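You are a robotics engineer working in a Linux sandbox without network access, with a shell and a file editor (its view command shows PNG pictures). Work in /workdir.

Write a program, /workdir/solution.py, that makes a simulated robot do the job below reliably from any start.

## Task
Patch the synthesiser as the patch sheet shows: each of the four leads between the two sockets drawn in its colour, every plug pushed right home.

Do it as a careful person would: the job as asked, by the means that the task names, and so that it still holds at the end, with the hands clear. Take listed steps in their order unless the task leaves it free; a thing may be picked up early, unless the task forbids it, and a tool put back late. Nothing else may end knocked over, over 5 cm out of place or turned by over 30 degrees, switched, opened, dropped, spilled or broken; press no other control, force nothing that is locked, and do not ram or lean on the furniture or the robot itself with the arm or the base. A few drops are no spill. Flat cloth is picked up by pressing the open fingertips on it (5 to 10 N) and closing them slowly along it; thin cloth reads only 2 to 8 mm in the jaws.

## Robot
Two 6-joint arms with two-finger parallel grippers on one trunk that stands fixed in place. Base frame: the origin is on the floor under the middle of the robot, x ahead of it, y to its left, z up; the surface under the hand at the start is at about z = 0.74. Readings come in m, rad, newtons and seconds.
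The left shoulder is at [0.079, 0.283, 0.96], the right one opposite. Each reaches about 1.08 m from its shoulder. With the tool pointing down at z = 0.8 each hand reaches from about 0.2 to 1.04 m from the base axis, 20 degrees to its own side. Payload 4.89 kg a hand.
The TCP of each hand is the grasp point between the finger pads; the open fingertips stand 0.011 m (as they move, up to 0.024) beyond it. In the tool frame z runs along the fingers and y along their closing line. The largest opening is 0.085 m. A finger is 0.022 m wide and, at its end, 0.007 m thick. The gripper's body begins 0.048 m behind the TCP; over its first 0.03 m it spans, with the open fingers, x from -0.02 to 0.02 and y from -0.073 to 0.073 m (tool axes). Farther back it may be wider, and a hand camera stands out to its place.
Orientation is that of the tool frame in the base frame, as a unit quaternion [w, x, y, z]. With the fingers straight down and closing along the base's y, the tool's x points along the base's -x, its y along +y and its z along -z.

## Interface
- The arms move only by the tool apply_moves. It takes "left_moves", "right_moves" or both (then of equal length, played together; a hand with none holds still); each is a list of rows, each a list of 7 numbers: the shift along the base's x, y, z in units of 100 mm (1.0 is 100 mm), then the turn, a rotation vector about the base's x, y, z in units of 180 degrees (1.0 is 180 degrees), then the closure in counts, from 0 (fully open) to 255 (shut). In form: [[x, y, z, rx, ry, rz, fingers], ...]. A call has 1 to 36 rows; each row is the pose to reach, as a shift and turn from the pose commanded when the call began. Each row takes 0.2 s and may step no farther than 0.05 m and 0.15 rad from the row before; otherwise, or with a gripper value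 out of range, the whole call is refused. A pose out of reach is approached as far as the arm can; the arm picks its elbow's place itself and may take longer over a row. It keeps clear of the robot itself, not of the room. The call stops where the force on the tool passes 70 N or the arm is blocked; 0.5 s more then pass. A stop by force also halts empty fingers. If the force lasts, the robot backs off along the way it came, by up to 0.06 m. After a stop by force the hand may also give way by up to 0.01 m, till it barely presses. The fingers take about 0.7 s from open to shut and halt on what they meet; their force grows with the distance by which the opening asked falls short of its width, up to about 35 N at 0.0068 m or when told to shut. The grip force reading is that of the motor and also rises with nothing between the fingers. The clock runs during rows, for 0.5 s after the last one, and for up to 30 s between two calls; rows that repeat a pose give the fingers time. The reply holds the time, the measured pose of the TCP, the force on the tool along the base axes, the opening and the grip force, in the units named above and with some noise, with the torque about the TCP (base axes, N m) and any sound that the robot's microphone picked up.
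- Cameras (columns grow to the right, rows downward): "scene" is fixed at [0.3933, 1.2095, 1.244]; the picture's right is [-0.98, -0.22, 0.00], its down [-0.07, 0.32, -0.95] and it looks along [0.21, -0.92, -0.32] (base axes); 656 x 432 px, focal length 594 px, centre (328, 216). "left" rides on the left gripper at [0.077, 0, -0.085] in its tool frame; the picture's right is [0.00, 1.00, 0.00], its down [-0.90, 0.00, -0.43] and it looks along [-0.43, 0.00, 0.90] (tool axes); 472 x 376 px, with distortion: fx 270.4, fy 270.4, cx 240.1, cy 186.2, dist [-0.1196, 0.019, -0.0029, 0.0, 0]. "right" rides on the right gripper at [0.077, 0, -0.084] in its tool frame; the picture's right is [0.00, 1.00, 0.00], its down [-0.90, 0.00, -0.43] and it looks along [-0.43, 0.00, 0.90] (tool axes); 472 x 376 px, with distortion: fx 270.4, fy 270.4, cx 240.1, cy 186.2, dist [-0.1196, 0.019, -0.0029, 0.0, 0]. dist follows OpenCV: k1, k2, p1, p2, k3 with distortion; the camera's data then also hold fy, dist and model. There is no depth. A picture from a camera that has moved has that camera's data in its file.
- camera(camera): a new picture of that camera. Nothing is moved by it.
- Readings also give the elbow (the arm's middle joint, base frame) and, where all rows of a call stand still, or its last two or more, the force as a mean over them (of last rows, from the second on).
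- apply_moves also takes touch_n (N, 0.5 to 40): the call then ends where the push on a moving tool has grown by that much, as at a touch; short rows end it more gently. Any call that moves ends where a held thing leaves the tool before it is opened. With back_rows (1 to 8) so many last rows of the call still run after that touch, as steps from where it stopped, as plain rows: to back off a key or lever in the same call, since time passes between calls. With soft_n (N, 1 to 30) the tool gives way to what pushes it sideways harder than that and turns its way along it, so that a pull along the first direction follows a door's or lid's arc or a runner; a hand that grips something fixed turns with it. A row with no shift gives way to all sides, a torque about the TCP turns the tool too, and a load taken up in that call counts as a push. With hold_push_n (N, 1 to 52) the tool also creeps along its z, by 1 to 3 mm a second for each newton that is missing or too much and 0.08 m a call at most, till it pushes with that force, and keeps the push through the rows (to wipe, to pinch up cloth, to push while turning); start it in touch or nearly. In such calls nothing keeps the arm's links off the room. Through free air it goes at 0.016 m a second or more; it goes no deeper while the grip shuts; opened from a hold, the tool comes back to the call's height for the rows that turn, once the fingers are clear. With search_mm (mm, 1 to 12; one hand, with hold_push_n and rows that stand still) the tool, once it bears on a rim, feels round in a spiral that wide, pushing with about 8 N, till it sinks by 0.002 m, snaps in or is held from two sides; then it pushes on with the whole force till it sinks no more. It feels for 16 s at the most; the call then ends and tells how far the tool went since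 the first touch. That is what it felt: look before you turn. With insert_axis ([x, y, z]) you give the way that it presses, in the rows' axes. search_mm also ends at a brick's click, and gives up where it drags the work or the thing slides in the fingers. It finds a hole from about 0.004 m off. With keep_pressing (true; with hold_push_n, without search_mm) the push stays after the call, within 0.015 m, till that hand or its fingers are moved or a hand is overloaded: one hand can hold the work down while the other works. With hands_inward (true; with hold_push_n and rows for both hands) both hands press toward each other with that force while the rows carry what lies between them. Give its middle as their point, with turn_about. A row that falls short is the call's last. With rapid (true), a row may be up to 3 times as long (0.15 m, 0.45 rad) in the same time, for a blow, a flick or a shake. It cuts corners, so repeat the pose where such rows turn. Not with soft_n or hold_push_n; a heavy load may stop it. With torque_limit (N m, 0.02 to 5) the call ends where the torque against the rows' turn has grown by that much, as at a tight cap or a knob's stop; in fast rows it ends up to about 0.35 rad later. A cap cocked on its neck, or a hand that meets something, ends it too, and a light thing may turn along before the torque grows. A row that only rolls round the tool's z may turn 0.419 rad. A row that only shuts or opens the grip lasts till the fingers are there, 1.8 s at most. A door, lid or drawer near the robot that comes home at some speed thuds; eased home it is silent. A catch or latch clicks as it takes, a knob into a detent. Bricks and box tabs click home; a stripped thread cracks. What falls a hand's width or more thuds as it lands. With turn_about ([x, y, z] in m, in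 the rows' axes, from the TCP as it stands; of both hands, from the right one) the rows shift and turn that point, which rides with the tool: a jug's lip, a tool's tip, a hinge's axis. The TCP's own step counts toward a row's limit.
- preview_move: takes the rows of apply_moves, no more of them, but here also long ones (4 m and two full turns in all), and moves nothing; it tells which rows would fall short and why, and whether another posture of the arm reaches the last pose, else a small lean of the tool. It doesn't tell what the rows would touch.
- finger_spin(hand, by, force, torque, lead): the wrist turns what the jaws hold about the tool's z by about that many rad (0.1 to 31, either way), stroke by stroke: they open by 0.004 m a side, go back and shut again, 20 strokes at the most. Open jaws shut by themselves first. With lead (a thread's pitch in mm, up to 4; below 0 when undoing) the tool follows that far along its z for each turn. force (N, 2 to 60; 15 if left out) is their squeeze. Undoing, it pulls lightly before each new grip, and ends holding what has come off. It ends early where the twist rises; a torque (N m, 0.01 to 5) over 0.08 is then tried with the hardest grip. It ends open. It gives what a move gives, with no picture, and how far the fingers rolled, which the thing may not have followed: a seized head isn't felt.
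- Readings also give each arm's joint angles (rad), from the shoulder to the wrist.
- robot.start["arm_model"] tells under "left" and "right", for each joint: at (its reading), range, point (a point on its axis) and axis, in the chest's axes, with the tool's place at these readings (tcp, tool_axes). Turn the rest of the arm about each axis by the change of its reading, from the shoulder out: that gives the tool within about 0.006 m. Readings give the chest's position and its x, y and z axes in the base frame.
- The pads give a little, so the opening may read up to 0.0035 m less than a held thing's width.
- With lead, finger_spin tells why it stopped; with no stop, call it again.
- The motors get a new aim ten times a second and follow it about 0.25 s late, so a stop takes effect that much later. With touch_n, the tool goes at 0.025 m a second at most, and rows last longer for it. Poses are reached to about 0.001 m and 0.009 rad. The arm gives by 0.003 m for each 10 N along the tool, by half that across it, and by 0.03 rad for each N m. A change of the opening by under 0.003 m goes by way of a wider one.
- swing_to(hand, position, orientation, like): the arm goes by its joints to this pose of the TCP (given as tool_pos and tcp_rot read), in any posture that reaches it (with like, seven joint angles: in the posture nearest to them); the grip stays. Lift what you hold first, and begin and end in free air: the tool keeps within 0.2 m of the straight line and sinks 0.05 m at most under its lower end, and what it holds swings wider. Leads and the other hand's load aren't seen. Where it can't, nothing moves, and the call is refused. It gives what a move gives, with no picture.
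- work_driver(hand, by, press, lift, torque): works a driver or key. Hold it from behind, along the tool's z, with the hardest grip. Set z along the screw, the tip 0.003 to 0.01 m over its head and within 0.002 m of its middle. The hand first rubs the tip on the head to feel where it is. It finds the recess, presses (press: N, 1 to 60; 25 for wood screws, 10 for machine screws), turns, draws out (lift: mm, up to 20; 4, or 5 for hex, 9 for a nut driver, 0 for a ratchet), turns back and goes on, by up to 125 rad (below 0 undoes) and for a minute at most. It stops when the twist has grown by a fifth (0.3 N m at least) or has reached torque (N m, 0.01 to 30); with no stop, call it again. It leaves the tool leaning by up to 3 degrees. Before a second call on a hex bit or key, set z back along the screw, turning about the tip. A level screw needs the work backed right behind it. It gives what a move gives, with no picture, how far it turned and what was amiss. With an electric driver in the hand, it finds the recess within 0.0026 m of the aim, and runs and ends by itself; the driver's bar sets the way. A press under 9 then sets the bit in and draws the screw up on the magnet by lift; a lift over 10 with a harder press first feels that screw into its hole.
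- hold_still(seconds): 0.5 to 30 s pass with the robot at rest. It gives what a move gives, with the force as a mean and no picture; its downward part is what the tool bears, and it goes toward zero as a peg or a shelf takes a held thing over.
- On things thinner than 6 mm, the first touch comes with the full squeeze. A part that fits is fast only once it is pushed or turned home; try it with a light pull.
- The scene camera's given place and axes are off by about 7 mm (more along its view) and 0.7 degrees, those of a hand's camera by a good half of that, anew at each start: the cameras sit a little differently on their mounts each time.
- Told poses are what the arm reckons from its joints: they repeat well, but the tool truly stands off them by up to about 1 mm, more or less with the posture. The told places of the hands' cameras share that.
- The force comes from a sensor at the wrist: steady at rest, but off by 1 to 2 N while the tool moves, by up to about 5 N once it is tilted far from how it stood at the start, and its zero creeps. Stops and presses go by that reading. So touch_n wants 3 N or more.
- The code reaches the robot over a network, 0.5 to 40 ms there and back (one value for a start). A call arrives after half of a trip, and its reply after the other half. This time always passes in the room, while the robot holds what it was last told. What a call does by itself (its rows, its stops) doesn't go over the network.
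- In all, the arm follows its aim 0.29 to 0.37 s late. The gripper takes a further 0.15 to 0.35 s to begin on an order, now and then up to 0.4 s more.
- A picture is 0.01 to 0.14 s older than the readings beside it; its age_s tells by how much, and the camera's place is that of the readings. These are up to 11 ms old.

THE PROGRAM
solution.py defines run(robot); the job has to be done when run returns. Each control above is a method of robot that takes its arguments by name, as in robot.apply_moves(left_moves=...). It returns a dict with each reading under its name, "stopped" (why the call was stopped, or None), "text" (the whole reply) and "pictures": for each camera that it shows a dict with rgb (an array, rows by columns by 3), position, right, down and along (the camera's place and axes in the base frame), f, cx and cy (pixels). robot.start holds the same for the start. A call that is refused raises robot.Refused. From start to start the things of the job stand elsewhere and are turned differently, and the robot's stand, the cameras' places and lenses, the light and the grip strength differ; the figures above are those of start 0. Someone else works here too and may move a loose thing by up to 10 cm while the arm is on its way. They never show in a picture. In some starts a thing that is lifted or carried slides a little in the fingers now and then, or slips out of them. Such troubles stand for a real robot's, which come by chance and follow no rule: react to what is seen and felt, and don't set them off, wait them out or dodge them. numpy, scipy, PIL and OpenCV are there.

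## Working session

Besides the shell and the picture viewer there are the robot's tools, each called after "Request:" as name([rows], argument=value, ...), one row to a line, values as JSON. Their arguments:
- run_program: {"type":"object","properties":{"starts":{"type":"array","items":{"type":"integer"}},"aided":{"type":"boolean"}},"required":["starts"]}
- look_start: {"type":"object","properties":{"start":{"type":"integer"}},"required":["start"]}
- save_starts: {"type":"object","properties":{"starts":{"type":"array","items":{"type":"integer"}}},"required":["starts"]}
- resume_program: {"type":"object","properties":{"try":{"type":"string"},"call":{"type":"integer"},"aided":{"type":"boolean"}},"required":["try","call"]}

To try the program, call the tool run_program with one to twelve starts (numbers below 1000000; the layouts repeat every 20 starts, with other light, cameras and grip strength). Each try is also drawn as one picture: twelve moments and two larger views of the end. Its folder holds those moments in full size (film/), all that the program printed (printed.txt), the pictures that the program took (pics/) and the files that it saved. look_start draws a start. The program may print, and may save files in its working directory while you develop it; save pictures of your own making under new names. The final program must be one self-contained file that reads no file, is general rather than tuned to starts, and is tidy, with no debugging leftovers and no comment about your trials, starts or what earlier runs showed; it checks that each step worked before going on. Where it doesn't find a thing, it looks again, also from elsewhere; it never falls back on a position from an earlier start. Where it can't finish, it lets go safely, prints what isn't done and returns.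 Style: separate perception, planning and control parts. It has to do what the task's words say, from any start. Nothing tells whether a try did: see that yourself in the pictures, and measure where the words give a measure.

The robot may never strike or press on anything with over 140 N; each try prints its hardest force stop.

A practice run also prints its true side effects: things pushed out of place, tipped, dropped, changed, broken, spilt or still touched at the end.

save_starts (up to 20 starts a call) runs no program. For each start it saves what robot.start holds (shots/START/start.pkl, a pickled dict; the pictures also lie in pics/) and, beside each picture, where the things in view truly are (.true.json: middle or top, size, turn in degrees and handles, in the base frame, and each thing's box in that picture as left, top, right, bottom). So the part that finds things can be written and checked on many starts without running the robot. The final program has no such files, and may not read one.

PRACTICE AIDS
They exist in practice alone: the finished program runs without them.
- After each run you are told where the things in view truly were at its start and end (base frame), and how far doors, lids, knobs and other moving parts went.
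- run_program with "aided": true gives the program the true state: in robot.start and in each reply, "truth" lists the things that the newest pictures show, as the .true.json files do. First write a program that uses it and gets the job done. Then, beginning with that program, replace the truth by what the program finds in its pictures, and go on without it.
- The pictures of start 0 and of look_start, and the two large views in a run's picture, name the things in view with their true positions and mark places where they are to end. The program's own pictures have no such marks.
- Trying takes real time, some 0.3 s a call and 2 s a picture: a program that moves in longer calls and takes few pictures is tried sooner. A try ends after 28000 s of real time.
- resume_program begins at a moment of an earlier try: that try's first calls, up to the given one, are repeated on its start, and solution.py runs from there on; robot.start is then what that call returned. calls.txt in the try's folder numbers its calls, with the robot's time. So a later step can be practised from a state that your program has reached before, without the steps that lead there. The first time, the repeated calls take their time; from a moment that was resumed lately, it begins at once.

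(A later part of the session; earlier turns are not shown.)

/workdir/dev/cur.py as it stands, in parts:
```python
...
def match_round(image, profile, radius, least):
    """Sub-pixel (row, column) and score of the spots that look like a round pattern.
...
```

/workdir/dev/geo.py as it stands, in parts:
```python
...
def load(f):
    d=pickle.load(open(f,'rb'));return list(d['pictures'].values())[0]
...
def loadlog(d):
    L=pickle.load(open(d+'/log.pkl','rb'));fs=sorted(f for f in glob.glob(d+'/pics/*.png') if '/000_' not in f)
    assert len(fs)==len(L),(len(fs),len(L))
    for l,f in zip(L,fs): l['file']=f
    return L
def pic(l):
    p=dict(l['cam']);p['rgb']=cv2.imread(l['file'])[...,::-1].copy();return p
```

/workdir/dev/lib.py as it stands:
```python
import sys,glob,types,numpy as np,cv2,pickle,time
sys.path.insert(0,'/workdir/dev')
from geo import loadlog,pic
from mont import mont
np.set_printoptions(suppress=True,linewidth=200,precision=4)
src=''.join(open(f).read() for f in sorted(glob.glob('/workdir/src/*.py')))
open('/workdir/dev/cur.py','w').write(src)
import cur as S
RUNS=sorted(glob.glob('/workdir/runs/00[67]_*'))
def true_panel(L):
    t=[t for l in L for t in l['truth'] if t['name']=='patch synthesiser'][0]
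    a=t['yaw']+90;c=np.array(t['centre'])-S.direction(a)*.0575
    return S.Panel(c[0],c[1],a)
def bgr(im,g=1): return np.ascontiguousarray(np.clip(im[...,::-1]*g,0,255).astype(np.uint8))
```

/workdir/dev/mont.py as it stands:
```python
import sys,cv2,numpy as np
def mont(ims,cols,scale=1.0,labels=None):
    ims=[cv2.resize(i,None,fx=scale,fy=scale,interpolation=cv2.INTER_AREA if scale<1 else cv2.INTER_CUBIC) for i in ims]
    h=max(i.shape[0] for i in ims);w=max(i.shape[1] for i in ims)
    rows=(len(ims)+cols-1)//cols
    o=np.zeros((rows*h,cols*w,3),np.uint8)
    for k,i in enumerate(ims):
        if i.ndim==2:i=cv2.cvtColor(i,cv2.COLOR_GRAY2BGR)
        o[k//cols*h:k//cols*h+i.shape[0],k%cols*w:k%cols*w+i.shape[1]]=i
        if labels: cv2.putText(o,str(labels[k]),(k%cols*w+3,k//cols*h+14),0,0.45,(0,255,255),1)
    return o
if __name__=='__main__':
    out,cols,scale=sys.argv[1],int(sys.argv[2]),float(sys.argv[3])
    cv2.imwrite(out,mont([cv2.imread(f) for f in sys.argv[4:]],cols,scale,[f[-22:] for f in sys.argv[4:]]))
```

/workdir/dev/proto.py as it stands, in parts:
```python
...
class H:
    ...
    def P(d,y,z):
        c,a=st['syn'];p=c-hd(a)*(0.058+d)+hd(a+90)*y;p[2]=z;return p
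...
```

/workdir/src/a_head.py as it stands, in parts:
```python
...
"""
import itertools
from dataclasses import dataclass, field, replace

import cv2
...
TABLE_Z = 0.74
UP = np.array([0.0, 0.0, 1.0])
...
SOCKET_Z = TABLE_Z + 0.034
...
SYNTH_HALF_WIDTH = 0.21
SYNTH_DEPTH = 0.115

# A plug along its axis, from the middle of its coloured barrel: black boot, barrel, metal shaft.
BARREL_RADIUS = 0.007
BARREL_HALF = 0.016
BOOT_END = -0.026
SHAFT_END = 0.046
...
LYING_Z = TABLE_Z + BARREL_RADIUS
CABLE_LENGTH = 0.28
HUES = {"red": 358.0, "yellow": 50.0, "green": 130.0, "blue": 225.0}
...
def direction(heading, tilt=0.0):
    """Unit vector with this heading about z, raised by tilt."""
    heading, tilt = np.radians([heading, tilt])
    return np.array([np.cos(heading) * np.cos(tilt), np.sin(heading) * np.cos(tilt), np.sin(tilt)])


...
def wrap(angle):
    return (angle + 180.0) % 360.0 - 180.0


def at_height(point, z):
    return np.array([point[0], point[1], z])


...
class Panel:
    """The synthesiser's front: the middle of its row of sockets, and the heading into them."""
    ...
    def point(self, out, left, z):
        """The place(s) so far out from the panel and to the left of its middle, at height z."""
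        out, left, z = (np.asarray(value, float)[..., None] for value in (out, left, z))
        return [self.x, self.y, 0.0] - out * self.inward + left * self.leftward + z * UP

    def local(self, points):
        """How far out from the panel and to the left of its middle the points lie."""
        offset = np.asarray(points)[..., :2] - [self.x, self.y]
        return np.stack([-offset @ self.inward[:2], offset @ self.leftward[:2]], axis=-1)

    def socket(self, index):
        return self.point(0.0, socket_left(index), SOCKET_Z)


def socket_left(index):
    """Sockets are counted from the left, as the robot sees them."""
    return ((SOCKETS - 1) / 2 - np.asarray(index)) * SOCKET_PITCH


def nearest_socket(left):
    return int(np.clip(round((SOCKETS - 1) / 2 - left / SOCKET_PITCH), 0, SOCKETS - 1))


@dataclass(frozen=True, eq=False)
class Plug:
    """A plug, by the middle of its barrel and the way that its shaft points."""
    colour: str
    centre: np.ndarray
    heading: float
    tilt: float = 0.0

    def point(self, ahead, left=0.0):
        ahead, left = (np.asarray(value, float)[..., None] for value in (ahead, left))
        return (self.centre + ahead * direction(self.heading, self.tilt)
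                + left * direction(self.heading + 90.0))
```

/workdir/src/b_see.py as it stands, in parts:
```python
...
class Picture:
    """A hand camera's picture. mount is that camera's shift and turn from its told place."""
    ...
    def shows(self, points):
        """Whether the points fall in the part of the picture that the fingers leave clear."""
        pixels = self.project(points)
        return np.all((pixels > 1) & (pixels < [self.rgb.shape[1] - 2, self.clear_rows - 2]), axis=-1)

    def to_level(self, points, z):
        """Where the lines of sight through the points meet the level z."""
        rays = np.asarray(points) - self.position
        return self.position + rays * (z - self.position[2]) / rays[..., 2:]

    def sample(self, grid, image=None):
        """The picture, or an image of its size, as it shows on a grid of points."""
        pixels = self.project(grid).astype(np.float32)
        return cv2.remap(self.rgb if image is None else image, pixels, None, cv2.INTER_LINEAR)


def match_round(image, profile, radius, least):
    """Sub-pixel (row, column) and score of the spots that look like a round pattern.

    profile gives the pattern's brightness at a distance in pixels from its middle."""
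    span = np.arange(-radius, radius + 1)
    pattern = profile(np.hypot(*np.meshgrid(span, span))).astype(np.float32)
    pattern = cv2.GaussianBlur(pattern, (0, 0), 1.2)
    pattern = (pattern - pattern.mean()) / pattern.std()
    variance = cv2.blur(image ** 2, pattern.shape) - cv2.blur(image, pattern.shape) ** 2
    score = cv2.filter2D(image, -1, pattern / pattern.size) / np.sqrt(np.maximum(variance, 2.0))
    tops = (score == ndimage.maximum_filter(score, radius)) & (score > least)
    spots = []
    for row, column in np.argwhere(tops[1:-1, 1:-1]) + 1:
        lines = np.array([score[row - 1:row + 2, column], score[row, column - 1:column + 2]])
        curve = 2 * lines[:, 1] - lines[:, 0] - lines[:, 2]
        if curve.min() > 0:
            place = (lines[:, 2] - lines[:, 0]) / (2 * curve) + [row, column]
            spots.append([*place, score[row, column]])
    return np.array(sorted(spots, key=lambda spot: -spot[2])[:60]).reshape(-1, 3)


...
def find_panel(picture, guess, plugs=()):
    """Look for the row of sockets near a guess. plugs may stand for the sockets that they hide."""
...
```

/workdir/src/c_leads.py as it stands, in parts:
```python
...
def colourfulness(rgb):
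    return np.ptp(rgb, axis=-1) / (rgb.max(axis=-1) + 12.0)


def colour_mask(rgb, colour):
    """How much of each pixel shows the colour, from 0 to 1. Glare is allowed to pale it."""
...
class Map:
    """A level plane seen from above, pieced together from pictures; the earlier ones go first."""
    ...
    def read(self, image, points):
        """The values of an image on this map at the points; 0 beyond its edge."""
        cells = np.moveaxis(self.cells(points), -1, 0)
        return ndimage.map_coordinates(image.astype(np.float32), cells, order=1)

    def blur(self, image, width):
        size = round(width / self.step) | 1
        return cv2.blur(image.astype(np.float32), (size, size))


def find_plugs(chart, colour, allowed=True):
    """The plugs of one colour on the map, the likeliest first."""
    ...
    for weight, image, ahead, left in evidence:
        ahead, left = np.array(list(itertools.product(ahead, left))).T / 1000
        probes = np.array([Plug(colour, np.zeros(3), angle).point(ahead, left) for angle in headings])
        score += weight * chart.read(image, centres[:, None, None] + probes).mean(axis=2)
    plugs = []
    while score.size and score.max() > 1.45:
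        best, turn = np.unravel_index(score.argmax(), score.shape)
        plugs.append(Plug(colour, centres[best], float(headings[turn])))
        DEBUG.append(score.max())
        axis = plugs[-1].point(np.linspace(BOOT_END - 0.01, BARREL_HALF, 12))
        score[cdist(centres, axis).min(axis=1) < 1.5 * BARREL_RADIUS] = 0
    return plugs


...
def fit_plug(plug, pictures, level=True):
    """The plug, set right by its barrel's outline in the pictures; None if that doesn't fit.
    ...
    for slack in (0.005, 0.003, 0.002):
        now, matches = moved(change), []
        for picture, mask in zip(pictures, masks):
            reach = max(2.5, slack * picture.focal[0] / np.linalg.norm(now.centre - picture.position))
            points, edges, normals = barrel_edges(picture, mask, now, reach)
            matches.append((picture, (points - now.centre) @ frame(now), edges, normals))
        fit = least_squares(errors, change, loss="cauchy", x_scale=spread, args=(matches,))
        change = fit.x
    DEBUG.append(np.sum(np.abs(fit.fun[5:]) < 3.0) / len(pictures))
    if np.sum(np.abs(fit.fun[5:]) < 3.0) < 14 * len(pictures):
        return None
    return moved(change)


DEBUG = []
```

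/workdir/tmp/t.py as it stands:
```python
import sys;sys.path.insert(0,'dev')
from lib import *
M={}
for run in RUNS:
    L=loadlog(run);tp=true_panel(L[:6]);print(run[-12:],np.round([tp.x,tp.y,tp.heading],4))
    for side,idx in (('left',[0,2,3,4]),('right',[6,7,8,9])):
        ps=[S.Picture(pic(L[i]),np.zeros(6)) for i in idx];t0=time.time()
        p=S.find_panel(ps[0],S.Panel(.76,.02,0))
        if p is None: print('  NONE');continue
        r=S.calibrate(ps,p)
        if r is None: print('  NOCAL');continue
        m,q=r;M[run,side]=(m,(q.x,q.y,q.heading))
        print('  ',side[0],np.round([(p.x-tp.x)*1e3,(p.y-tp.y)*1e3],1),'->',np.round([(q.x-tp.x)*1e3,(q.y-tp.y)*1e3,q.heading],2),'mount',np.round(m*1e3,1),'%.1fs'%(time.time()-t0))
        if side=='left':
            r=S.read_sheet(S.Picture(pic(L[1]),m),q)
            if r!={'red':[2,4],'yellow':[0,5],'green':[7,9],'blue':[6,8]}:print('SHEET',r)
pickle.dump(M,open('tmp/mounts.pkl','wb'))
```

View /workdir/tmp/a.png

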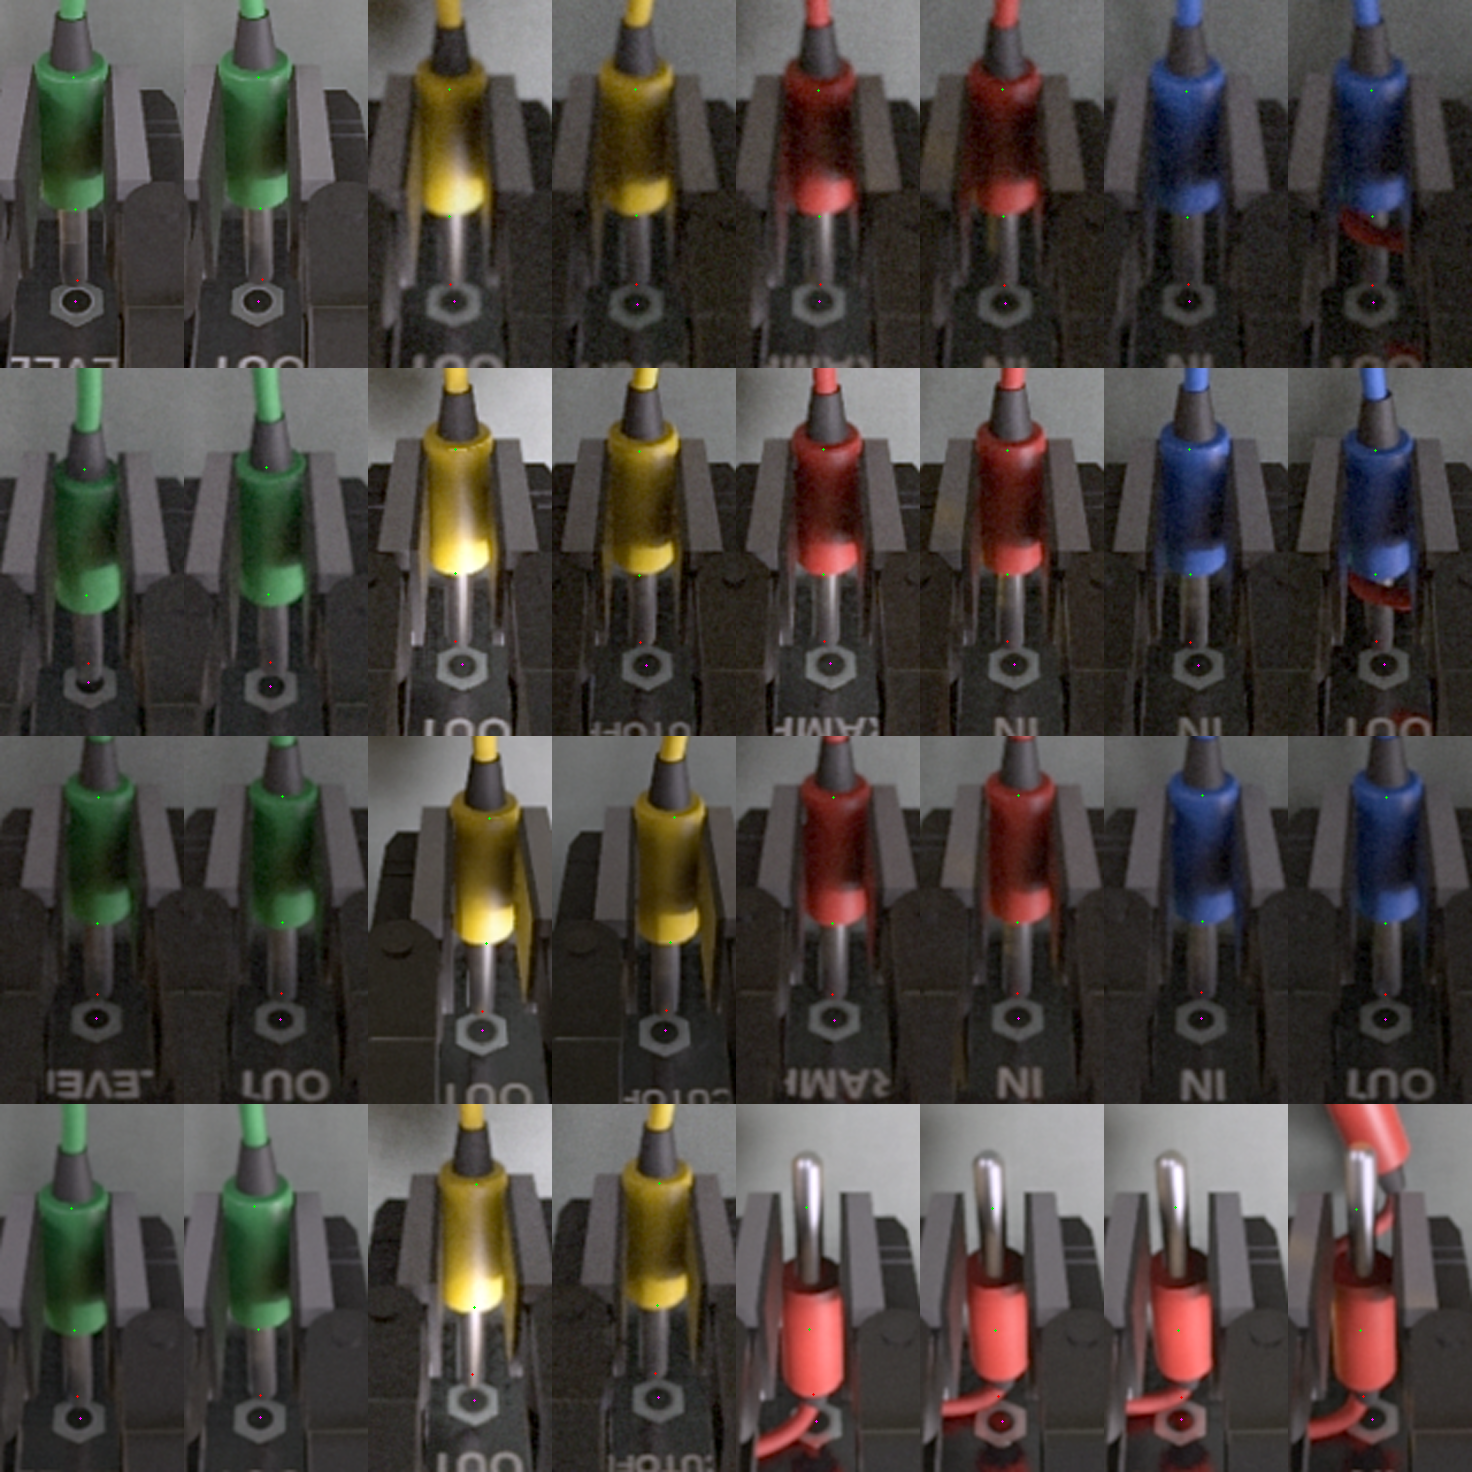

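```bash
cd /workdir && python - <<'E'
s=open('src/c_leads.py').read()
s=s.replace("DEBUG = []\n","").replace("        DEBUG.append(score.max())\n","").replace("    DEBUG.append(np.sum(np.abs(fit.fun[5:]) < 3.0) / len(pictures))\n","")
open('src/c_leads.py','w').write(s)
s=open('src/a_head.py').read()
s=s.replace("import itertools\nfrom dataclasses import dataclass, field, replace\n","import functools\nimport heapq\nimport itertools\nfrom collections import Counter\nfrom dataclasses import dataclass, field, replace\n")
s+='''@dataclass(frozen=True, eq=False)
class Lead:
    """A lead: its loose plugs (of two, the left one first) and its seated plugs by socket.

    shape holds points all along it. under tells, for each place where another lead lies on it,
    that lead's colour and how far along from the first plug it is, from 0 to 1."""
    shape: np.ndarray
    loose: tuple = ()
    seated: dict = field(default_factory=dict)
    under: tuple = ()
    crossed: bool = False


'''
s=s.replace('''                + left * direction(self.heading + 90.0))
''','''                + left * direction(self.heading + 90.0))

    @functools.cached_property
    def axis(self):
        """Points from the tip to the end of the boot."""
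        return self.point(np.linspace(SHAFT_END, BOOT_END, 25))
''')
s=s.replace('''    def socket(self, index):
        return self.point(0.0, socket_left(index), SOCKET_Z)
''','''    def socket(self, index):
        return self.point(0.0, socket_left(index), SOCKET_Z)

    def clearance(self, points):
        """How far the points lie outside the synthesiser's footprint."""
        out, left = np.moveaxis(self.local(points), -1, 0)
        return np.maximum(out, np.abs(left) - SYNTH_HALF_WIDTH)

    def plug(self, colour, out, left, z=LYING_Z):
        """A plug that points at the panel from there."""
        return Plug(colour, self.point(out, left, z), self.heading)

    def gap(self, plug):
        """What is left between the plug's barrel and the panel."""
        return float(self.local(plug.point(BARREL_HALF))[0])
''').replace("SYNTH_DEPTH = 0.115\n","")
open('src/a_head.py','w').write(s)
s=open('src/b_see.py').read()
s=s.replace("[:60]).reshape","[:90]).reshape")
open('src/b_see.py','w').write(s)
E
cat > src/d_scene.py <<'E'
def find_panel_and_seated(picture, guess):
    """The panel, and the plugs that stick in it by socket; None if the row isn't found."""
    chart = Map([picture], guess.point(0.02, 0.0, SOCKET_Z), (0.17, 0.34), 0.0015)
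    plugs = [fit_plug(plug, [picture]) for colour in HUES for plug in find_plugs(chart, colour)[:3]]
    plugs = [plug for plug in plugs if plug and abs(wrap(plug.heading - guess.heading)) < 45]
    panel = find_panel(picture, guess, plugs)
    if panel is None:
        return None
    seated = {}
    for plug in plugs:
        left = panel.local(plug.centre)[1]
        socket = nearest_socket(left)
        if (-0.004 < panel.gap(plug) < 0.03 and abs(left - socket_left(socket)) < 0.005
                and abs(wrap(plug.heading - panel.heading)) < 15):
            seated.setdefault(socket, replace(plug, heading=panel.heading))
    return panel, seated


def trace_cable(chart, colour, start, end):
    """The likeliest way of the cable between two places; it may pass under other leads."""
    others = sum(mask for name, mask in chart.masks.items() if name != colour)
    cost = 1.0 / (0.03 + chart.blur(chart.masks[colour], 0.004) + 0.1 * np.minimum(others, 1))
    number = np.arange(cost.size).reshape(cost.shape)
    links = [(number[:-1], number[1:]), (number[:, :-1], number[:, 1:]),
             (number[:-1, :-1], number[1:, 1:]), (number[:-1, 1:], number[1:, :-1])]
    weights = [(cost.flat[a] + cost.flat[b]).ravel() * length
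               for (a, b), length in zip(links, (1.0, 1.0, 1.41, 1.41))]
    ends = [np.concatenate([link[side].ravel() for link in links]) for side in (0, 1)]
    graph = sparse.csr_matrix((np.concatenate(weights), ends), shape=(cost.size, cost.size))
    cells = np.round(chart.cells([start, end])).astype(int)
    first, last = np.ravel_multi_index(cells.T, cost.shape, mode="clip")
    _, onward = dijkstra(graph, directed=False, indices=last, return_predecessors=True)
    way = [first]
    while way[-1] != last:
        way.append(onward[way[-1]])
    return chart.grid.reshape(-1, 3)[way]


def cover_of(chart, colour, allowed):
    """A thin scatter of points over all that shows the colour."""
    points = chart.grid[(chart.blur(chart.masks[colour], 0.004) > 0.3) & allowed]
    return points[np.unique(np.round(points / 0.008), axis=0, return_index=True)[1]]


def describe_lead(chart, colour, loose, seated, allowed):
    """Follow the lead from plug to plug to see how it lies."""
    first, second = (*loose, *seated.values())
    cable = trace_cable(chart, colour, first.point(BOOT_END - 0.004), second.point(BOOT_END - 0.004))
    line = np.vstack([first.axis, cable[::2], second.axis])
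    crossed = np.linalg.norm(np.diff(cable, axis=0), axis=1).sum() < 0.6 * CABLE_LENGTH
    area = np.sum(line[:, 0] * np.roll(line[:, 1], -1) - line[:, 1] * np.roll(line[:, 0], -1))
    if len(loose) == 2 and (area < 0) != crossed:
        loose, line = loose[::-1], line[::-1]
    own = chart.read(chart.masks[colour], line)
    under = []
    for other in set(HUES) - {colour}:
        hidden = chart.read(chart.masks[other], line) > own + 0.15
        under += [(other, index / len(line)) for index in np.flatnonzero(hidden[1:] & ~hidden[:-1])]
    cover = cover_of(chart, colour, allowed)
    away = cdist(cover[:, :2], line[:, :2]).min(axis=1)
    shape = np.vstack([line[::2], cover[(away > 0.012) & (away < CABLE_LENGTH / 2)]])
    return Lead(shape, tuple(loose), seated, tuple(sorted(under)), crossed)


def find_table(chart, panel):
    """The part of the map that is table, with or without leads on it."""
    smooth = chart.blur(chart.rgb, 0.005)
    brightness = smooth.max(axis=2)
    plain = (chart.seen & (colourfulness(smooth) < 0.22) & (panel.clearance(chart.grid) > 0)
             & (brightness > 0.3 * np.median(brightness[chart.seen])))
    parts, _ = ndimage.label(plain)
    sizes = np.bincount(parts[plain], minlength=1)
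    near_table = ndimage.distance_transform_edt(parts != sizes.argmax()) * chart.step < 0.02
    walled = ndimage.binary_fill_holes(near_table | (panel.clearance(chart.grid) <= 0))
    return (ndimage.distance_transform_edt(walled) * chart.step > 0.02) & chart.seen


@dataclass(frozen=True, eq=False)
class Scene:
    """All that is known of the table. leads lacks those of which not both plugs were found."""
    panel: Panel
    leads: dict
    chart: Map
    table: np.ndarray

    @functools.cached_property
    def room(self):
        free = np.pad(self.table & (self.panel.clearance(self.chart.grid) > 0), 1)
        return ndimage.distance_transform_edt(free)[1:-1, 1:-1] * self.chart.step

    def has_room_for(self, points):
        return self.chart.read(self.room, points).min() > 0.03


def map_table(pictures, panel):
    return Map(pictures, panel.point(0.19, 0.0, LYING_Z), (0.33, 0.54), 0.0015)


def find_leads(pictures, panel, seated):
    """The scene that these pictures of the table show."""
    chart = map_table(pictures, panel)
    table = find_table(chart, panel)
    allowed = table & (panel.clearance(chart.grid) > 0.004)
    leads = {}
    for colour in HUES:
        own = {socket: plug for socket, plug in seated.items() if plug.colour == colour}
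        shadows = [pictures[0].to_level(plug.centre, LYING_Z) for plug in own.values()]
        loose = [plug for plug in find_plugs(chart, colour, allowed)
                 if all(np.linalg.norm(plug.centre - shadow) > 0.02 for shadow in shadows)]
        if len(own) <= 2 <= len(own) + len(loose):
            leads[colour] = describe_lead(chart, colour, loose[:2 - len(own)], own, allowed)
    return Scene(panel, leads, chart, table)


def find_plug_near(picture, expected):
    """The plug from close by, and the map round it; the plug is None if it has gone."""
    chart = Map([picture], expected.centre, (0.08, 0.08), 0.001)
    near = np.linalg.norm(chart.grid - expected.centre, axis=2) < 0.025
    plugs = [plug for plug in find_plugs(chart, expected.colour, near)
             if np.linalg.norm(plug.centre - expected.centre) < 0.012]
    return (fit_plug(plugs[0], [picture]) if plugs else None), chart


def room_beside(chart, plug):
    """How far the table is clear of leads to the left and to the right of the barrel's axis."""
    busy = sum(chart.masks.values())
    ahead = np.linspace(-0.014, 0.01, 13)[:, None]
    aside = np.arange(BARREL_RADIUS + 0.003, 0.03, 0.001)
    return [np.append(aside[chart.read(busy, plug.point(ahead, side * aside)).max(axis=0) > 0.5], 0.03)[0]
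            for side in (1, -1)]


def other_lead_at_shaft(chart, plug):
    others = sum(mask for colour, mask in chart.masks.items() if colour != plug.colour)
    ahead = np.linspace(BARREL_HALF - 0.004, SHAFT_END, 18)[:, None]
    return chart.read(others, plug.point(ahead, [-0.003, 0.0, 0.003])).max() > 0.5


@dataclass(frozen=True)
class HeldView:
    """How a held plug looks against where it should be."""
    ahead: float
    left: float
    stretch: float
    hooked: bool


def view_held(picture, plug):
    """Compare the plug between the fingers with its expected pose; None if it looks all wrong."""
    step = 0.0005
    ahead = np.arange(-0.045, 0.06, step)
    aside = np.arange(-0.012, 0.0121, step)
    strip = picture.sample(plug.point(ahead[:, None], aside), picture.balanced)
    strip = cv2.GaussianBlur(strip, (0, 0), 1.0)
    mask = colour_mask(strip, plug.colour)
    core = np.abs(aside) < 0.0016
    runs, count = ndimage.label(mask[:, core].max(axis=1) > 0.4)
    spans = [ahead[runs == run][[0, -1]] for run in range(1, count + 1)]
    barrel = [span for span in spans[1:] if span[0] < BARREL_HALF + 0.01]
    if not barrel or spans[0][0] > BOOT_END:
        return None
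    boot_end, front = spans[0][1], barrel[-1][1]
    rim = picture.to_level(plug.point(BARREL_HALF) + BARREL_RADIUS * UP, plug.centre[2])
    front_shift = front - (rim - plug.centre) @ direction(plug.heading)
    collar = mask[np.abs(ahead - barrel[0][0] - 0.001) < 0.002].mean(axis=0)
    left = np.average(aside, weights=np.minimum(collar, 0.6))
    shaft = strip[(ahead > front + 0.001) & (ahead < front + 0.024)][:, np.abs(aside - left) < 0.002]
    hooked = any(colour_mask(shaft, other).mean(axis=1).max() > 0.6
                 for other in HUES if other != plug.colour)
    return HeldView(front_shift, left, front_shift - (boot_end - BOOT_END), hooked)


E
cat > src/e_plan.py <<'E'
# ------------------------------------------------------------------------------------------------
# Planning
# ------------------------------------------------------------------------------------------------

ARM_BASES = {"left": np.array([0.06, 0.42, 0.96]), "right": np.array([0.06, -0.42, 0.96])}
HANG_Z = TABLE_Z + 0.435
LAY_WIDTH = 0.07
HOME_GAP = 0.0025


def overreach(side, position):
    """By how much a place lies beyond the easy reach of the tool, held upright."""
    offset = position + 0.242 * UP - ARM_BASES[side]
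    return np.hypot(np.hypot(*offset[:2]) - 0.11, offset[2]) - 0.795


@dataclass(frozen=True, eq=False)
class Connect:
    """Put a loose plug into a socket."""
    plug: Plug
    socket: int


@dataclass(frozen=True, eq=False)
class PushHome:
    """Push on a plug that stands out of its socket."""
    plug: Plug
    socket: int


@dataclass(frozen=True, eq=False)
class Shift:
    """Lay one plug down at the goal, pulling it from its socket if it is in one."""
    plug: Plug
    goal: Plug


@dataclass(frozen=True, eq=False)
class Carry:
    """Lift a whole lead by its left (0) or right (1) plug and lay it out as the spot shows."""
    plug: Plug
    end: int
    spot: Lead


def lead_between(left, right):
    """The shape that a lead takes between two plugs."""
    t = np.linspace(0, 1, 30)[:, None]
    for handle in np.arange(0.02, 0.2, 0.005):
        cable = ((1 - t) ** 3 * left.point(BOOT_END) + t ** 3 * right.point(BOOT_END)
                 + 3 * t * (1 - t) * ((1 - t) * left.point(BOOT_END - handle)
                                      + t * right.point(BOOT_END - handle)))
        if np.linalg.norm(np.diff(cable, axis=0), axis=1).sum() > CABLE_LENGTH:
            break
    return Lead(np.vstack([left.axis[::3], cable, right.axis[::3]]), (left, right))


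def laying_path(spot, end):
    """The way of the held barrel that sets the hanging plug on its tip, tips it over and lays
    the cable out in a loop."""
    held, hanging = spot.loose[end], spot.loose[1 - end]
    return [hanging.point(ahead) + height * UP
            for ahead, height in ((0.12, 0.355), (0.12, 0.295), (0.02, 0.27), (0.0, 0.195))
            ] + [held.centre + 0.02 * UP]


def nearness(points, others, margin):
    """1 where two sets of points meet as seen from above, 0 where they keep the margin."""
    return max(0.0, 1.0 - cdist(points[:, :2], others[:, :2]).min(initial=margin) / margin)


def finger_crowding(plug, shape):
    fingers = plug.point(np.linspace(-0.012, 0.008, 3)[:, None], [-0.015, 0.015])
    return nearness(fingers.reshape(-1, 3), shape, 0.013)


def clash(lead, other):
    """How much two leads are in each other's way; it is worst at plugs yet to be gripped."""
    return (0.6 * nearness(lead.shape, other.shape, 0.02)
            + sum(1.5 * nearness(plug.axis, second.shape, 0.03)
                  for first, second in ((lead, other), (other, lead)) for plug in first.loose))


class Planner:
    """Finds the next step toward the patch. Costs are counted in carries of a lead."""

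    def __init__(self, scene, patch, tried):
        self.scene, self.panel, self.patch, self.tried = scene, scene.panel, patch, tried
        self.finished = {colour: replace(lead_between(*(self.home(colour, end) for end in (0, 1))),
                                         loose=()) for colour in patch}
        spots = (lead_between(*(self.panel.plug("", out, left + side * LAY_WIDTH / 2) for side in (1, -1)))
                 for out in (0.2, 0.25) for left in np.arange(-0.4, 0.401, 0.02))
        self.spots = [spot for spot in spots if scene.has_room_for(spot.shape)]
        self.clash = functools.cache(clash)
        for name in ("half_done", "lift_cost", "connect_cost", "connect_clash", "reach_cost"):
            setattr(self, name, functools.cache(getattr(self, name)))

    def home(self, colour, end):
        return self.panel.plug(colour, BARREL_HALF, socket_left(self.patch[colour][end]), SOCKET_Z)

    def next_step(self):
        """Mend what is wrong, finish what is begun, else begin the cheapest way to do the rest."""
        for colour, lead in self.scene.leads.items():
            for socket, plug in lead.seated.items():
                if socket not in self.patch[colour]:
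                    return Shift(plug, self.resting_place(plug, socket))
                if self.panel.gap(plug) > HOME_GAP and self.tried[PushHome, socket] < 3:
                    return PushHome(plug, socket)
        for colour, lead in self.scene.leads.items():
            if len(lead.loose) == 1:
                (socket,) = set(self.patch[colour]) - set(lead.seated)
                return Connect(lead.loose[0], socket)
        return self.search()

    def resting_place(self, plug, socket):
        """A clear place on the table for the plug, near the socket and its lead's other plug."""
        lead = self.scene.leads[plug.colour]
        (mate,) = (other for other in (*lead.loose, *lead.seated.values()) if other is not plug)
        obstacles = np.vstack([mate.axis] + [other.shape for other in self.scene.leads.values()
                                             if other is not lead])
        places = [self.panel.plug(plug.colour, out, socket_left(socket) + aside)
                  for out in np.arange(0.08, 0.23, 0.01) for aside in np.arange(-0.1, 0.101, 0.01)]
        return min(places, key=lambda place: (
            nearness(place.axis, obstacles, 0.02) + finger_crowding(place, obstacles)
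            + 2 * np.linalg.norm(place.centre - self.panel.socket(socket))
            + 50 * max(0.0, np.linalg.norm(place.centre - mate.centre) - 0.72 * CABLE_LENGTH)))

    def half_done(self, colour, lead, end):
        """Where the other plug comes to lie as this end goes in: it swings out and is dragged."""
        home, mate = self.home(colour, end), lead.loose[1 - end]
        way = mate.point(0.0, 0.04 if end else -0.04) - at_height(home.centre, LYING_Z)
        pull = np.linalg.norm(way)
        swing = np.interp(pull, [0.1, 0.25], [10.0, 80.0]) * (1 if end else -1)
        return Plug(colour, at_height(home.centre, LYING_Z) + way * min(1.0, 0.21 / pull),
                    self.panel.heading + swing), pull

    def lift_cost(self, lead, end, other_colour, other):
        """The cost, as far as one other lead goes, of gripping this end and pulling it away."""
        cost = 2.0 * finger_crowding(lead.loose[end], other.shape)
        if other is self.scene.leads[other_colour]:
            cost += sum(0.6 + 1.2 * (along if end else 1 - along)
                        for colour, along in lead.under if colour == other_colour)
        if other is lead:
            knuckles = lead.loose[end].point([[-0.02], [0.02]], [-0.06, 0.06])
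            cost += 60 * max(0.0, -self.panel.clearance(knuckles).min())
        return cost

    def connect_cost(self, colour, lead, end):
        """The cost of patching a lead from where it lies, this end first, on an empty table."""
        _, pull = self.half_done(colour, lead, end)
        spread = (self.panel.local(lead.loose[1 - end].centre)
                  - self.panel.local(self.home(colour, end).centre))[1] * (1 if end else -1)
        askew = max(abs(wrap(plug.heading - self.panel.heading)) for plug in lead.loose)
        return (0.5 * pull + 60 * max(0.0, pull - 0.27) + 40 * max(0.0, 0.045 - spread)
                + max(0.0, askew - 55) / 15 + 2.0 * lead.crossed + 0.5 * self.tried[Connect, colour, end])

    def connect_clash(self, colour, lead, end, other):
        """What another lead adds to that cost."""
        mate, _ = self.half_done(colour, lead, end)
        dragged = np.linspace(lead.loose[1 - end].axis[::6], mate.axis[::6], 4).reshape(-1, 3)
        cost = 0.4 * nearness(dragged, other.shape, 0.025) + 0.8 * finger_crowding(mate, other.shape)
        return cost + (self.clash(self.finished[colour], other) if other.loose else 0.0)

    def reach_cost(self, lead, end, spot):
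        places = (lead.loose[end].point(0.06) + 0.12 * UP, laying_path(spot, end)[0] + 0.02 * UP)
        return 100 * max(0.0, min(max(overreach(side, place) for place in places) for side in ARM_BASES))

    def options(self, leads):
        """The steps worth trying with the leads lying so: (cost, step, colour, its lead after)."""
        for colour, lead in leads.items():
            if not lead.loose:
                continue
            others = [other for other in leads.values() if other is not lead]

            def patching(lying, end):
                return (self.connect_cost(colour, lying, end)
                        + sum(self.connect_clash(colour, lying, end, other) for other in others))

            lifting = [sum(self.lift_cost(lead, end, *item) for item in leads.items()) for end in (0, 1)]
            end = min((0, 1), key=lambda end: lifting[end] + patching(lead, end))
            yield (lifting[end] + patching(lead, end), Connect(lead.loose[end], self.patch[colour][end]),
                   colour, self.finished[colour])
            carries = {}
            for spot in self.spots:
                cost, end = min((lifting[end] + self.reach_cost(lead, end, spot)
                                 + 0.15 * self.tried[Carry, colour, end] ** 2, end) for end in (0, 1))
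                cost += 1.0 + sum(self.clash(spot, other) for other in others)
                carries[spot] = (cost, Carry(lead.loose[end], end, spot), colour, spot)
            merits = [lambda spot: min(patching(spot, 0), patching(spot, 1))]
            merits += [lambda spot, left=left: 2 * abs(self.panel.local(spot.shape)[:, 1].mean() - left)
                       for left in (0.3, -0.32)]
            for merit in merits if carries else ():
                yield carries[min(carries, key=lambda spot: carries[spot][0] + merit(spot))]

    def search(self):
        """The first step of the cheapest series of steps that patches all leads (A*)."""
        order = itertools.count()
        queue = [(0.0, next(order), 0.0, None, self.scene.leads)]
        visited = set()
        while True:
            _, _, spent, first, leads = heapq.heappop(queue)
            if not any(lead.loose for lead in leads.values()):
                return first
            if tuple(leads.values()) in visited:
                continue
            visited.add(tuple(leads.values()))
            for cost, step, colour, lead in self.options(leads):
                after = {**leads, colour: lead}
                to_come = sum(min(1.0, self.connect_cost(name, lying, 0), self.connect_cost(name, lying, 1))
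                              for name, lying in after.items() if lying.loose)
                heapq.heappush(queue, (spent + cost + to_come, next(order), spent + cost,
                                       first or step, after))

    def landing(self, step, obstacles):
        """The step's spot, or a clear one near it if other leads have been dragged there."""
        lead, others = self.scene.leads[step.plug.colour], Lead(obstacles)
        return min(self.spots, key=lambda spot: (
            clash(spot, others) + self.reach_cost(lead, step.end, spot) + 0.4 * (spot is not step.spot)
            + 2 * np.linalg.norm(spot.shape[0] - step.spot.shape[0])))


def unfinished(scene, patch):
    """In words, what the scene lacks of the patch."""
    lacks = []
    for colour, sockets in patch.items():
        seated = scene.leads[colour].seated if colour in scene.leads else {}
        for socket in sockets:
            if socket not in seated:
                lacks.append(f"no {colour} plug seen in socket {socket + 1}")
            elif scene.panel.gap(seated[socket]) > HOME_GAP:
                lacks.append(f"the {colour} plug in socket {socket + 1} is not right home")
    return lacks


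E
cat >> dev/lib.py <<'E'
def draw(sc,step=None,extra=()):
    ch=sc.chart;im=bgr(ch.rgb);im[~sc.table]//=2
    def px(X): return [tuple(int(round(v)) for v in c[::-1]) for c in np.reshape(ch.cells(X),(-1,2))]
    for c,l in sc.leads.items():
        for u in px(l.shape):cv2.circle(im,u,0,(255,255,255))
        for k,p in enumerate((*l.loose,*l.seated.values())):cv2.line(im,*px(p.point([0,.046])),(255,0,255) if k==0 else (0,0,0),1)
    if step is not None:
        cv2.circle(im,px(step.plug.centre)[0],12,(0,255,255))
        if hasattr(step,'spot'):
            for u in px(step.spot.shape):cv2.circle(im,u,1,(0,255,255))
        if hasattr(step,'socket'):cv2.circle(im,px(sc.panel.socket(step.socket))[0],5,(0,255,255))
    return np.ascontiguousarray(im[::-1,::-1][50:,60:-60])
def say(sc,st):
    if st is None:return 'none'
    return type(st).__name__[:4]+' '+st.plug.colour[:1]+(' %d'%st.socket if hasattr(st,'socket') else '%d->%s'%(st.end,np.round(sc.panel.local((st.spot.loose[0].centre+st.spot.loose[1].centre)/2),2)) if hasattr(st,'spot') else '')
E
python tmp/t.py | grep -E 'NO|SHEET'
cat > tmp/t4.py <<'E'
import sys;sys.path.insert(0,'dev')
from lib import *
M=pickle.load(open('tmp/mounts.pkl','rb'));ims=[];lab=[]
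patch={'red':[2,4],'yellow':[0,5],'green':[7,9],'blue':[6,8]}
for run in RUNS:
    L=loadlog(run);l=L[5];m,q=M[run,l['side']];q=S.Panel(*q)
    p=S.Picture(pic(l),m);t0=time.time()
    sc=S.find_leads([p],q,{});t1=time.time()
    sc=S.replace(sc,table=sc.table|((q.local(sc.chart.grid)[...,0]>.3)&(q.local(sc.chart.grid)[...,1]<.36)))
    st=S.Planner(sc,patch,S.Counter()).next_step();t2=time.time()
    ims.append(draw(sc,st));lab.append(run[-8:]);seq=[]
    print(run[-8:],'%.1f %.1f'%(t1-t0,t2-t1),[(c[0],[(o[0],round(float(a),2)) for o,a in l.under]) for c,l in sc.leads.items() if l.under or l.crossed])
    while st and len(seq)<12:
        seq.append(say(sc,st));c=st.plug.colour;P=S.Planner(sc,patch,S.Counter())
        new=P.finished[c] if isinstance(st,S.Connect) else S.replace(st.spot,loose=tuple(S.replace(x,colour=c) for x in st.spot.loose))
        sc=S.replace(sc,leads={**sc.leads,c:new});st=S.Planner(sc,patch,S.Counter()).next_step()
    print('     ',' | '.join(seq))
cv2.imwrite('tmp/a.png',mont(ims,3,.85,lab))
E
timeout 550 python tmp/t4.py 2>&1 | tail -30 | cut -c1-220
```

```text
SHEET None
6_start1 1.0 1.4 [('g', [('y', 0.29), ('y', 0.52)])]
      Carr b0->[ 0.25 -0.1 ] | Carr r0->[0.2 0.3] | Carr y0->[0.2  0.16] | Carr y0->[0.2  0.16] | Carr y0->[0.2  0.16] | Carr y0->[0.2  0.16] | Carr y0->[0.2  0.16] | Carr y0->[0.2  0.16] | Carr y0->[0.2  0.16] | Carr y0
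_start12 1.1 0.9 [('g', [('r', 0.57), ('y', 0.56)])]
      Carr b0->[0.2  0.28] | Conn y 5 | Carr r1->[0.2  0.08] | Conn r 2 | Conn g 7 | Carr b0->[ 0.25 -0.12] | Conn b 8
6_start2 1.0 0.7 [('b', [('y', 0.46), ('y', 0.72)])]
      Carr r0->[0.25 0.28] | Conn g 9 | Conn y 0 | Carr b0->[ 0.2  -0.04] | Conn b 8 | Carr r0->[0.2  0.08] | Conn r 2
6_start6 0.9 1.0 [('r', [('g', 0.45), ('y', 0.45)]), ('g', [('r', 0.7), ('y', 0.71)])]
      Carr b0->[0.2  0.28] | Conn y 5 | Carr r1->[0.25 0.08] | Conn r 2 | Conn g 7 | Carr b1->[ 0.25 -0.12] | Conn b 8
start104 1.1 0.9 []
      Carr y0->[0.25 0.14] | Carr r0->[0.25 0.04] | Conn g 9 | Conn r 2 | Carr b0->[ 0.25 -0.12] | Conn y 0 | Conn b 8
start207 1.0 1.7 []
      Carr r0->[0.2  0.12] | Conn g 9 | Conn y 0 | Carr b1->[ 0.2  -0.04] | Conn b 8 | Conn r 4
_start23 0.8 1.2 [('r', [('g', 0.4), ('y', 0.39), ('y', 0.41)]), ('g', [('r', 0.65), ('y', 0.64)])]
      Carr y0->[0.25 0.04] | Carr y0->[0.25 0.04] | Carr y0->[0.25 0.04] | Carr y0->[0.25 0.04] | Carr y0->[0.25 0.04] | Carr y0->[0.25 0.04] | Carr y0->[0.25 0.04] | Carr y0->[0.25 0.04] | Carr y0->[0.25 0.04] | Carr y0
_start25 0.8 0.8 []
      Carr r1->[0.2  0.28] | Conn g 9 | Carr b0->[ 0.25 -0.08] | Conn y 5 | Conn b 6 | Carr r0->[0.2  0.08] | Conn r 2
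_start26 0.8 0.9 [('r', [('g', 0.45), ('y', 0.44)]), ('g', [('r', 0.71)])]
      Carr b0->[0.2  0.28] | Conn y 5 | Carr r1->[0.25 0.08] | Conn r 2 | Conn g 9 | Carr b1->[ 0.25 -0.12] | Conn b 8
start308 0.8 0.9 []
      Carr y0->[0.25 0.12] | Carr r0->[0.25 0.08] | Conn g 9 | Carr b0->[ 0.2  -0.04] | Conn b 8 | Conn r 2 | Conn y 0
_start32 0.8 0.7 [('g', [('r', 0.57), ('y', 0.56)])]
      Carr b0->[0.2  0.28] | Conn y 5 | Carr r1->[0.2  0.08] | Conn r 2 | Conn g 7 | Carr b0->[ 0.25 -0.12] | Conn b 8
_start36 1.0 0.9 [('r', [('g', 0.31), ('y', 0.34)]), ('g', [('r', 0.67), ('y', 0.7)])]
      Conn y 5 | Carr r1->[0.25 0.04] | Conn r 4 | Carr g0->[ 0.2  -0.16] | Conn g 9 | Carr b0->[ 0.25 -0.12] | Conn b 8
```

View /workdir/tmp/a.png

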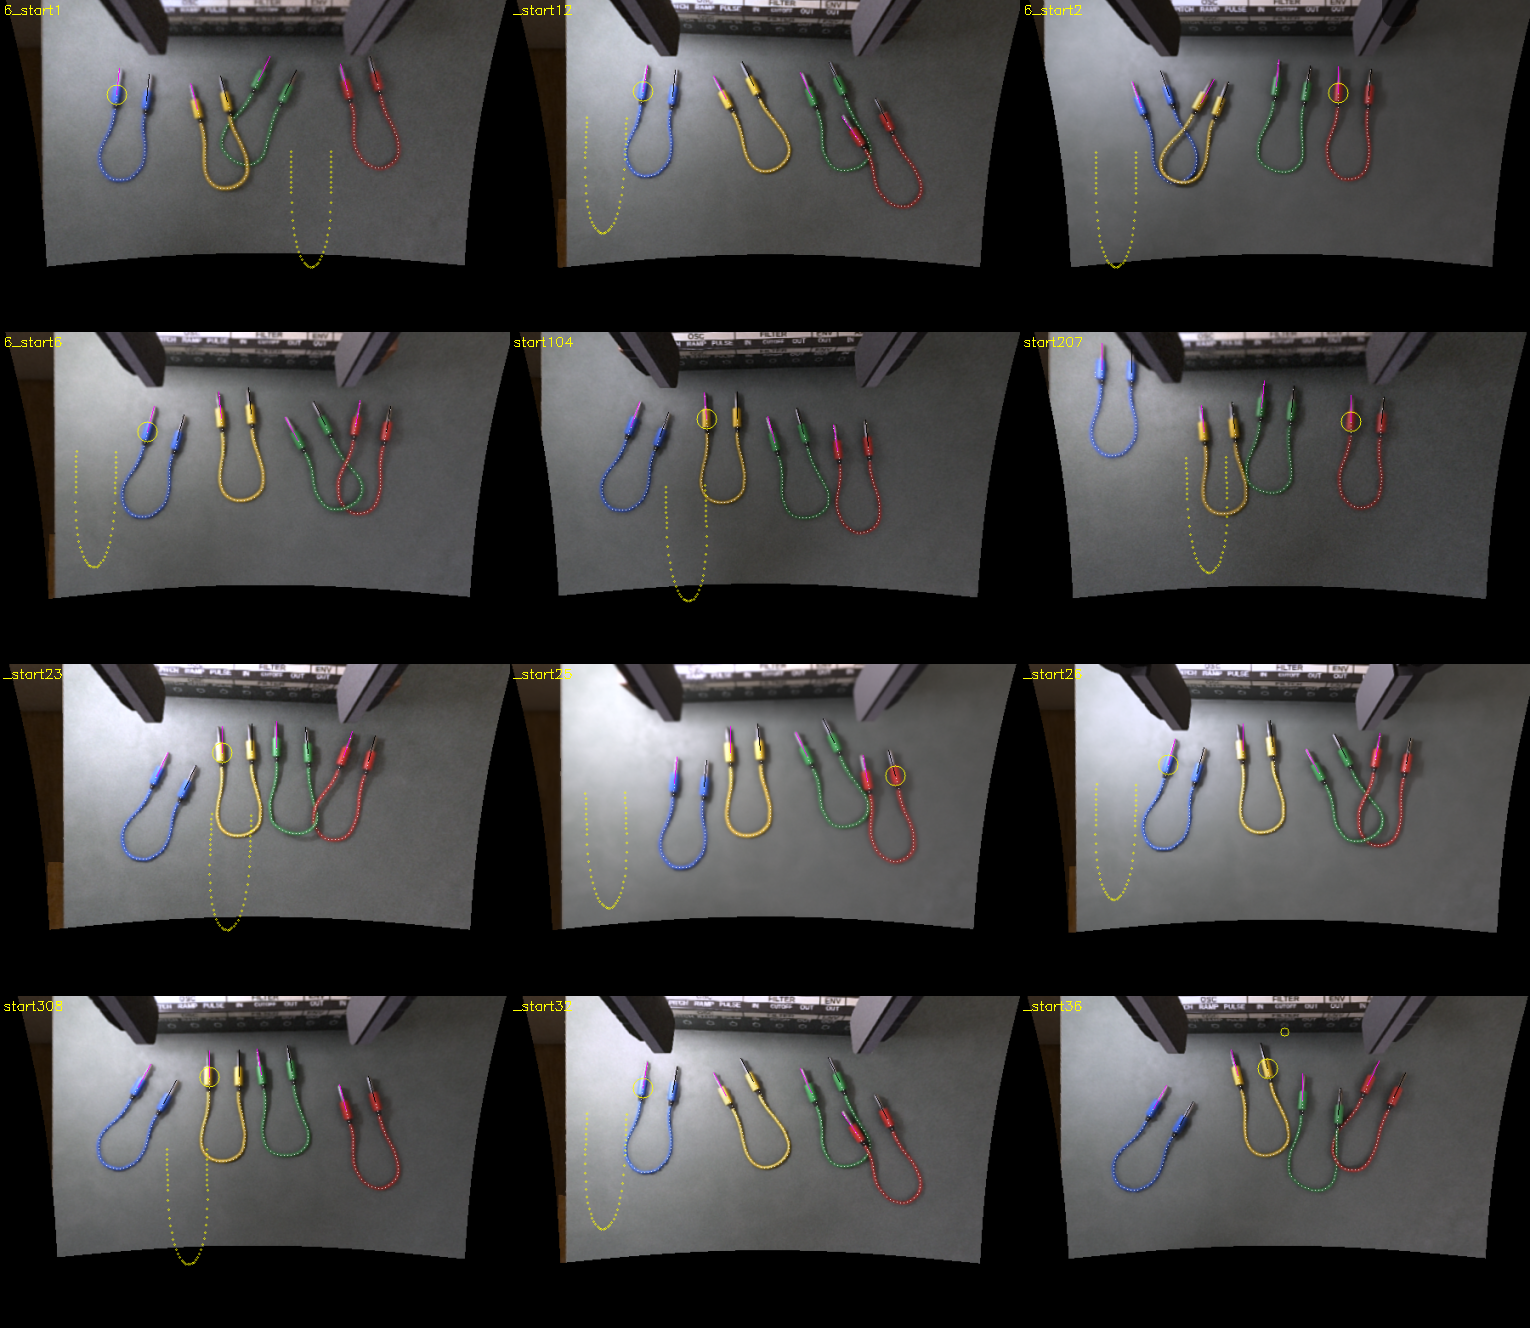

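```bash
cd /workdir && cat > tmp/t2.py <<'E'
import sys;sys.path.insert(0,'dev')
from lib import *
M=pickle.load(open('tmp/mounts.pkl','rb'))
for run in [RUNS[5],RUNS[7],RUNS[4]]:
    L=loadlog(run);m,q=M[run,'left'];q=S.Panel(*q);p=S.Picture(pic(L[1]),m)
    left = np.arange(0.3, -0.3, -.001);z = .74 + np.arange(0.1, 0.38, .001)
    b=p.sample(q.point(-0.22, left[None, :], z[:, None])).max(2)
    for radius in (9,11):
        sp=S.match_round(b, lambda r: r < radius, radius + 4, 0.3);sp=sp[np.argsort(sp[:,1])]
        r0=sp[sp[:,2].argmax(),0];print(len(sp),[(int(r),round(float(c),1),int(s*100)) for r,c,s in sp if abs(r-r0)<10])
E
python tmp/t2.py
```

```text
90 [(107, 124.7, 88), (106, 161.6, 85), (105, 199.0, 89), (104, 237.1, 85), (103, 275.4, 89), (103, 314.2, 88), (102, 353.7, 88), (101, 393.5, 87), (100, 433.9, 87), (100, 474.9, 85), (97, 511.8, 58)]
90 [(107, 124.8, 83), (107, 161.4, 71), (106, 199.1, 87), (106, 237.0, 73), (104, 275.4, 87), (103, 314.2, 90), (102, 353.8, 86), (102, 393.6, 86), (101, 434.0, 89), (100, 475.0, 88), (100, 512.3, 54)]
90 [(102, 162.4, 86), (102, 201.2, 84), (101, 240.4, 88), (101, 279.8, 85), (101, 319.2, 88), (100, 358.9, 86), (100, 398.9, 88), (100, 439.1, 87), (99, 479.5, 86), (99, 520.1, 85), (97, 556.7, 57)]
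90 [(100, 109.2, 38), (102, 162.4, 88), (103, 201.1, 77), (102, 240.5, 89), (102, 279.7, 81), (101, 319.2, 90), (101, 359.0, 91), (100, 399.0, 89), (100, 439.1, 87), (100, 479.6, 89), (100, 520.3, 86), (100, 556.9, 54)]
90 [(106, 76.9, 38), (102, 142.8, 86), (102, 182.1, 75), (102, 221.2, 89), (102, 260.6, 76), (102, 299.5, 89), (102, 338.7, 88), (102, 377.7, 90), (102, 416.7, 88), (102, 455.7, 89), (102, 494.6, 88), (102, 529.8, 50)]
90 [(103, 74.9, 40), (102, 142.8, 90), (103, 181.7, 66), (102, 221.3, 90), (103, 260.5, 68), (102, 299.6, 91), (102, 338.7, 90), (102, 377.8, 90), (103, 416.8, 89), (103, 455.8, 90), (103, 494.8, 87), (103, 530.7, 47)]
```

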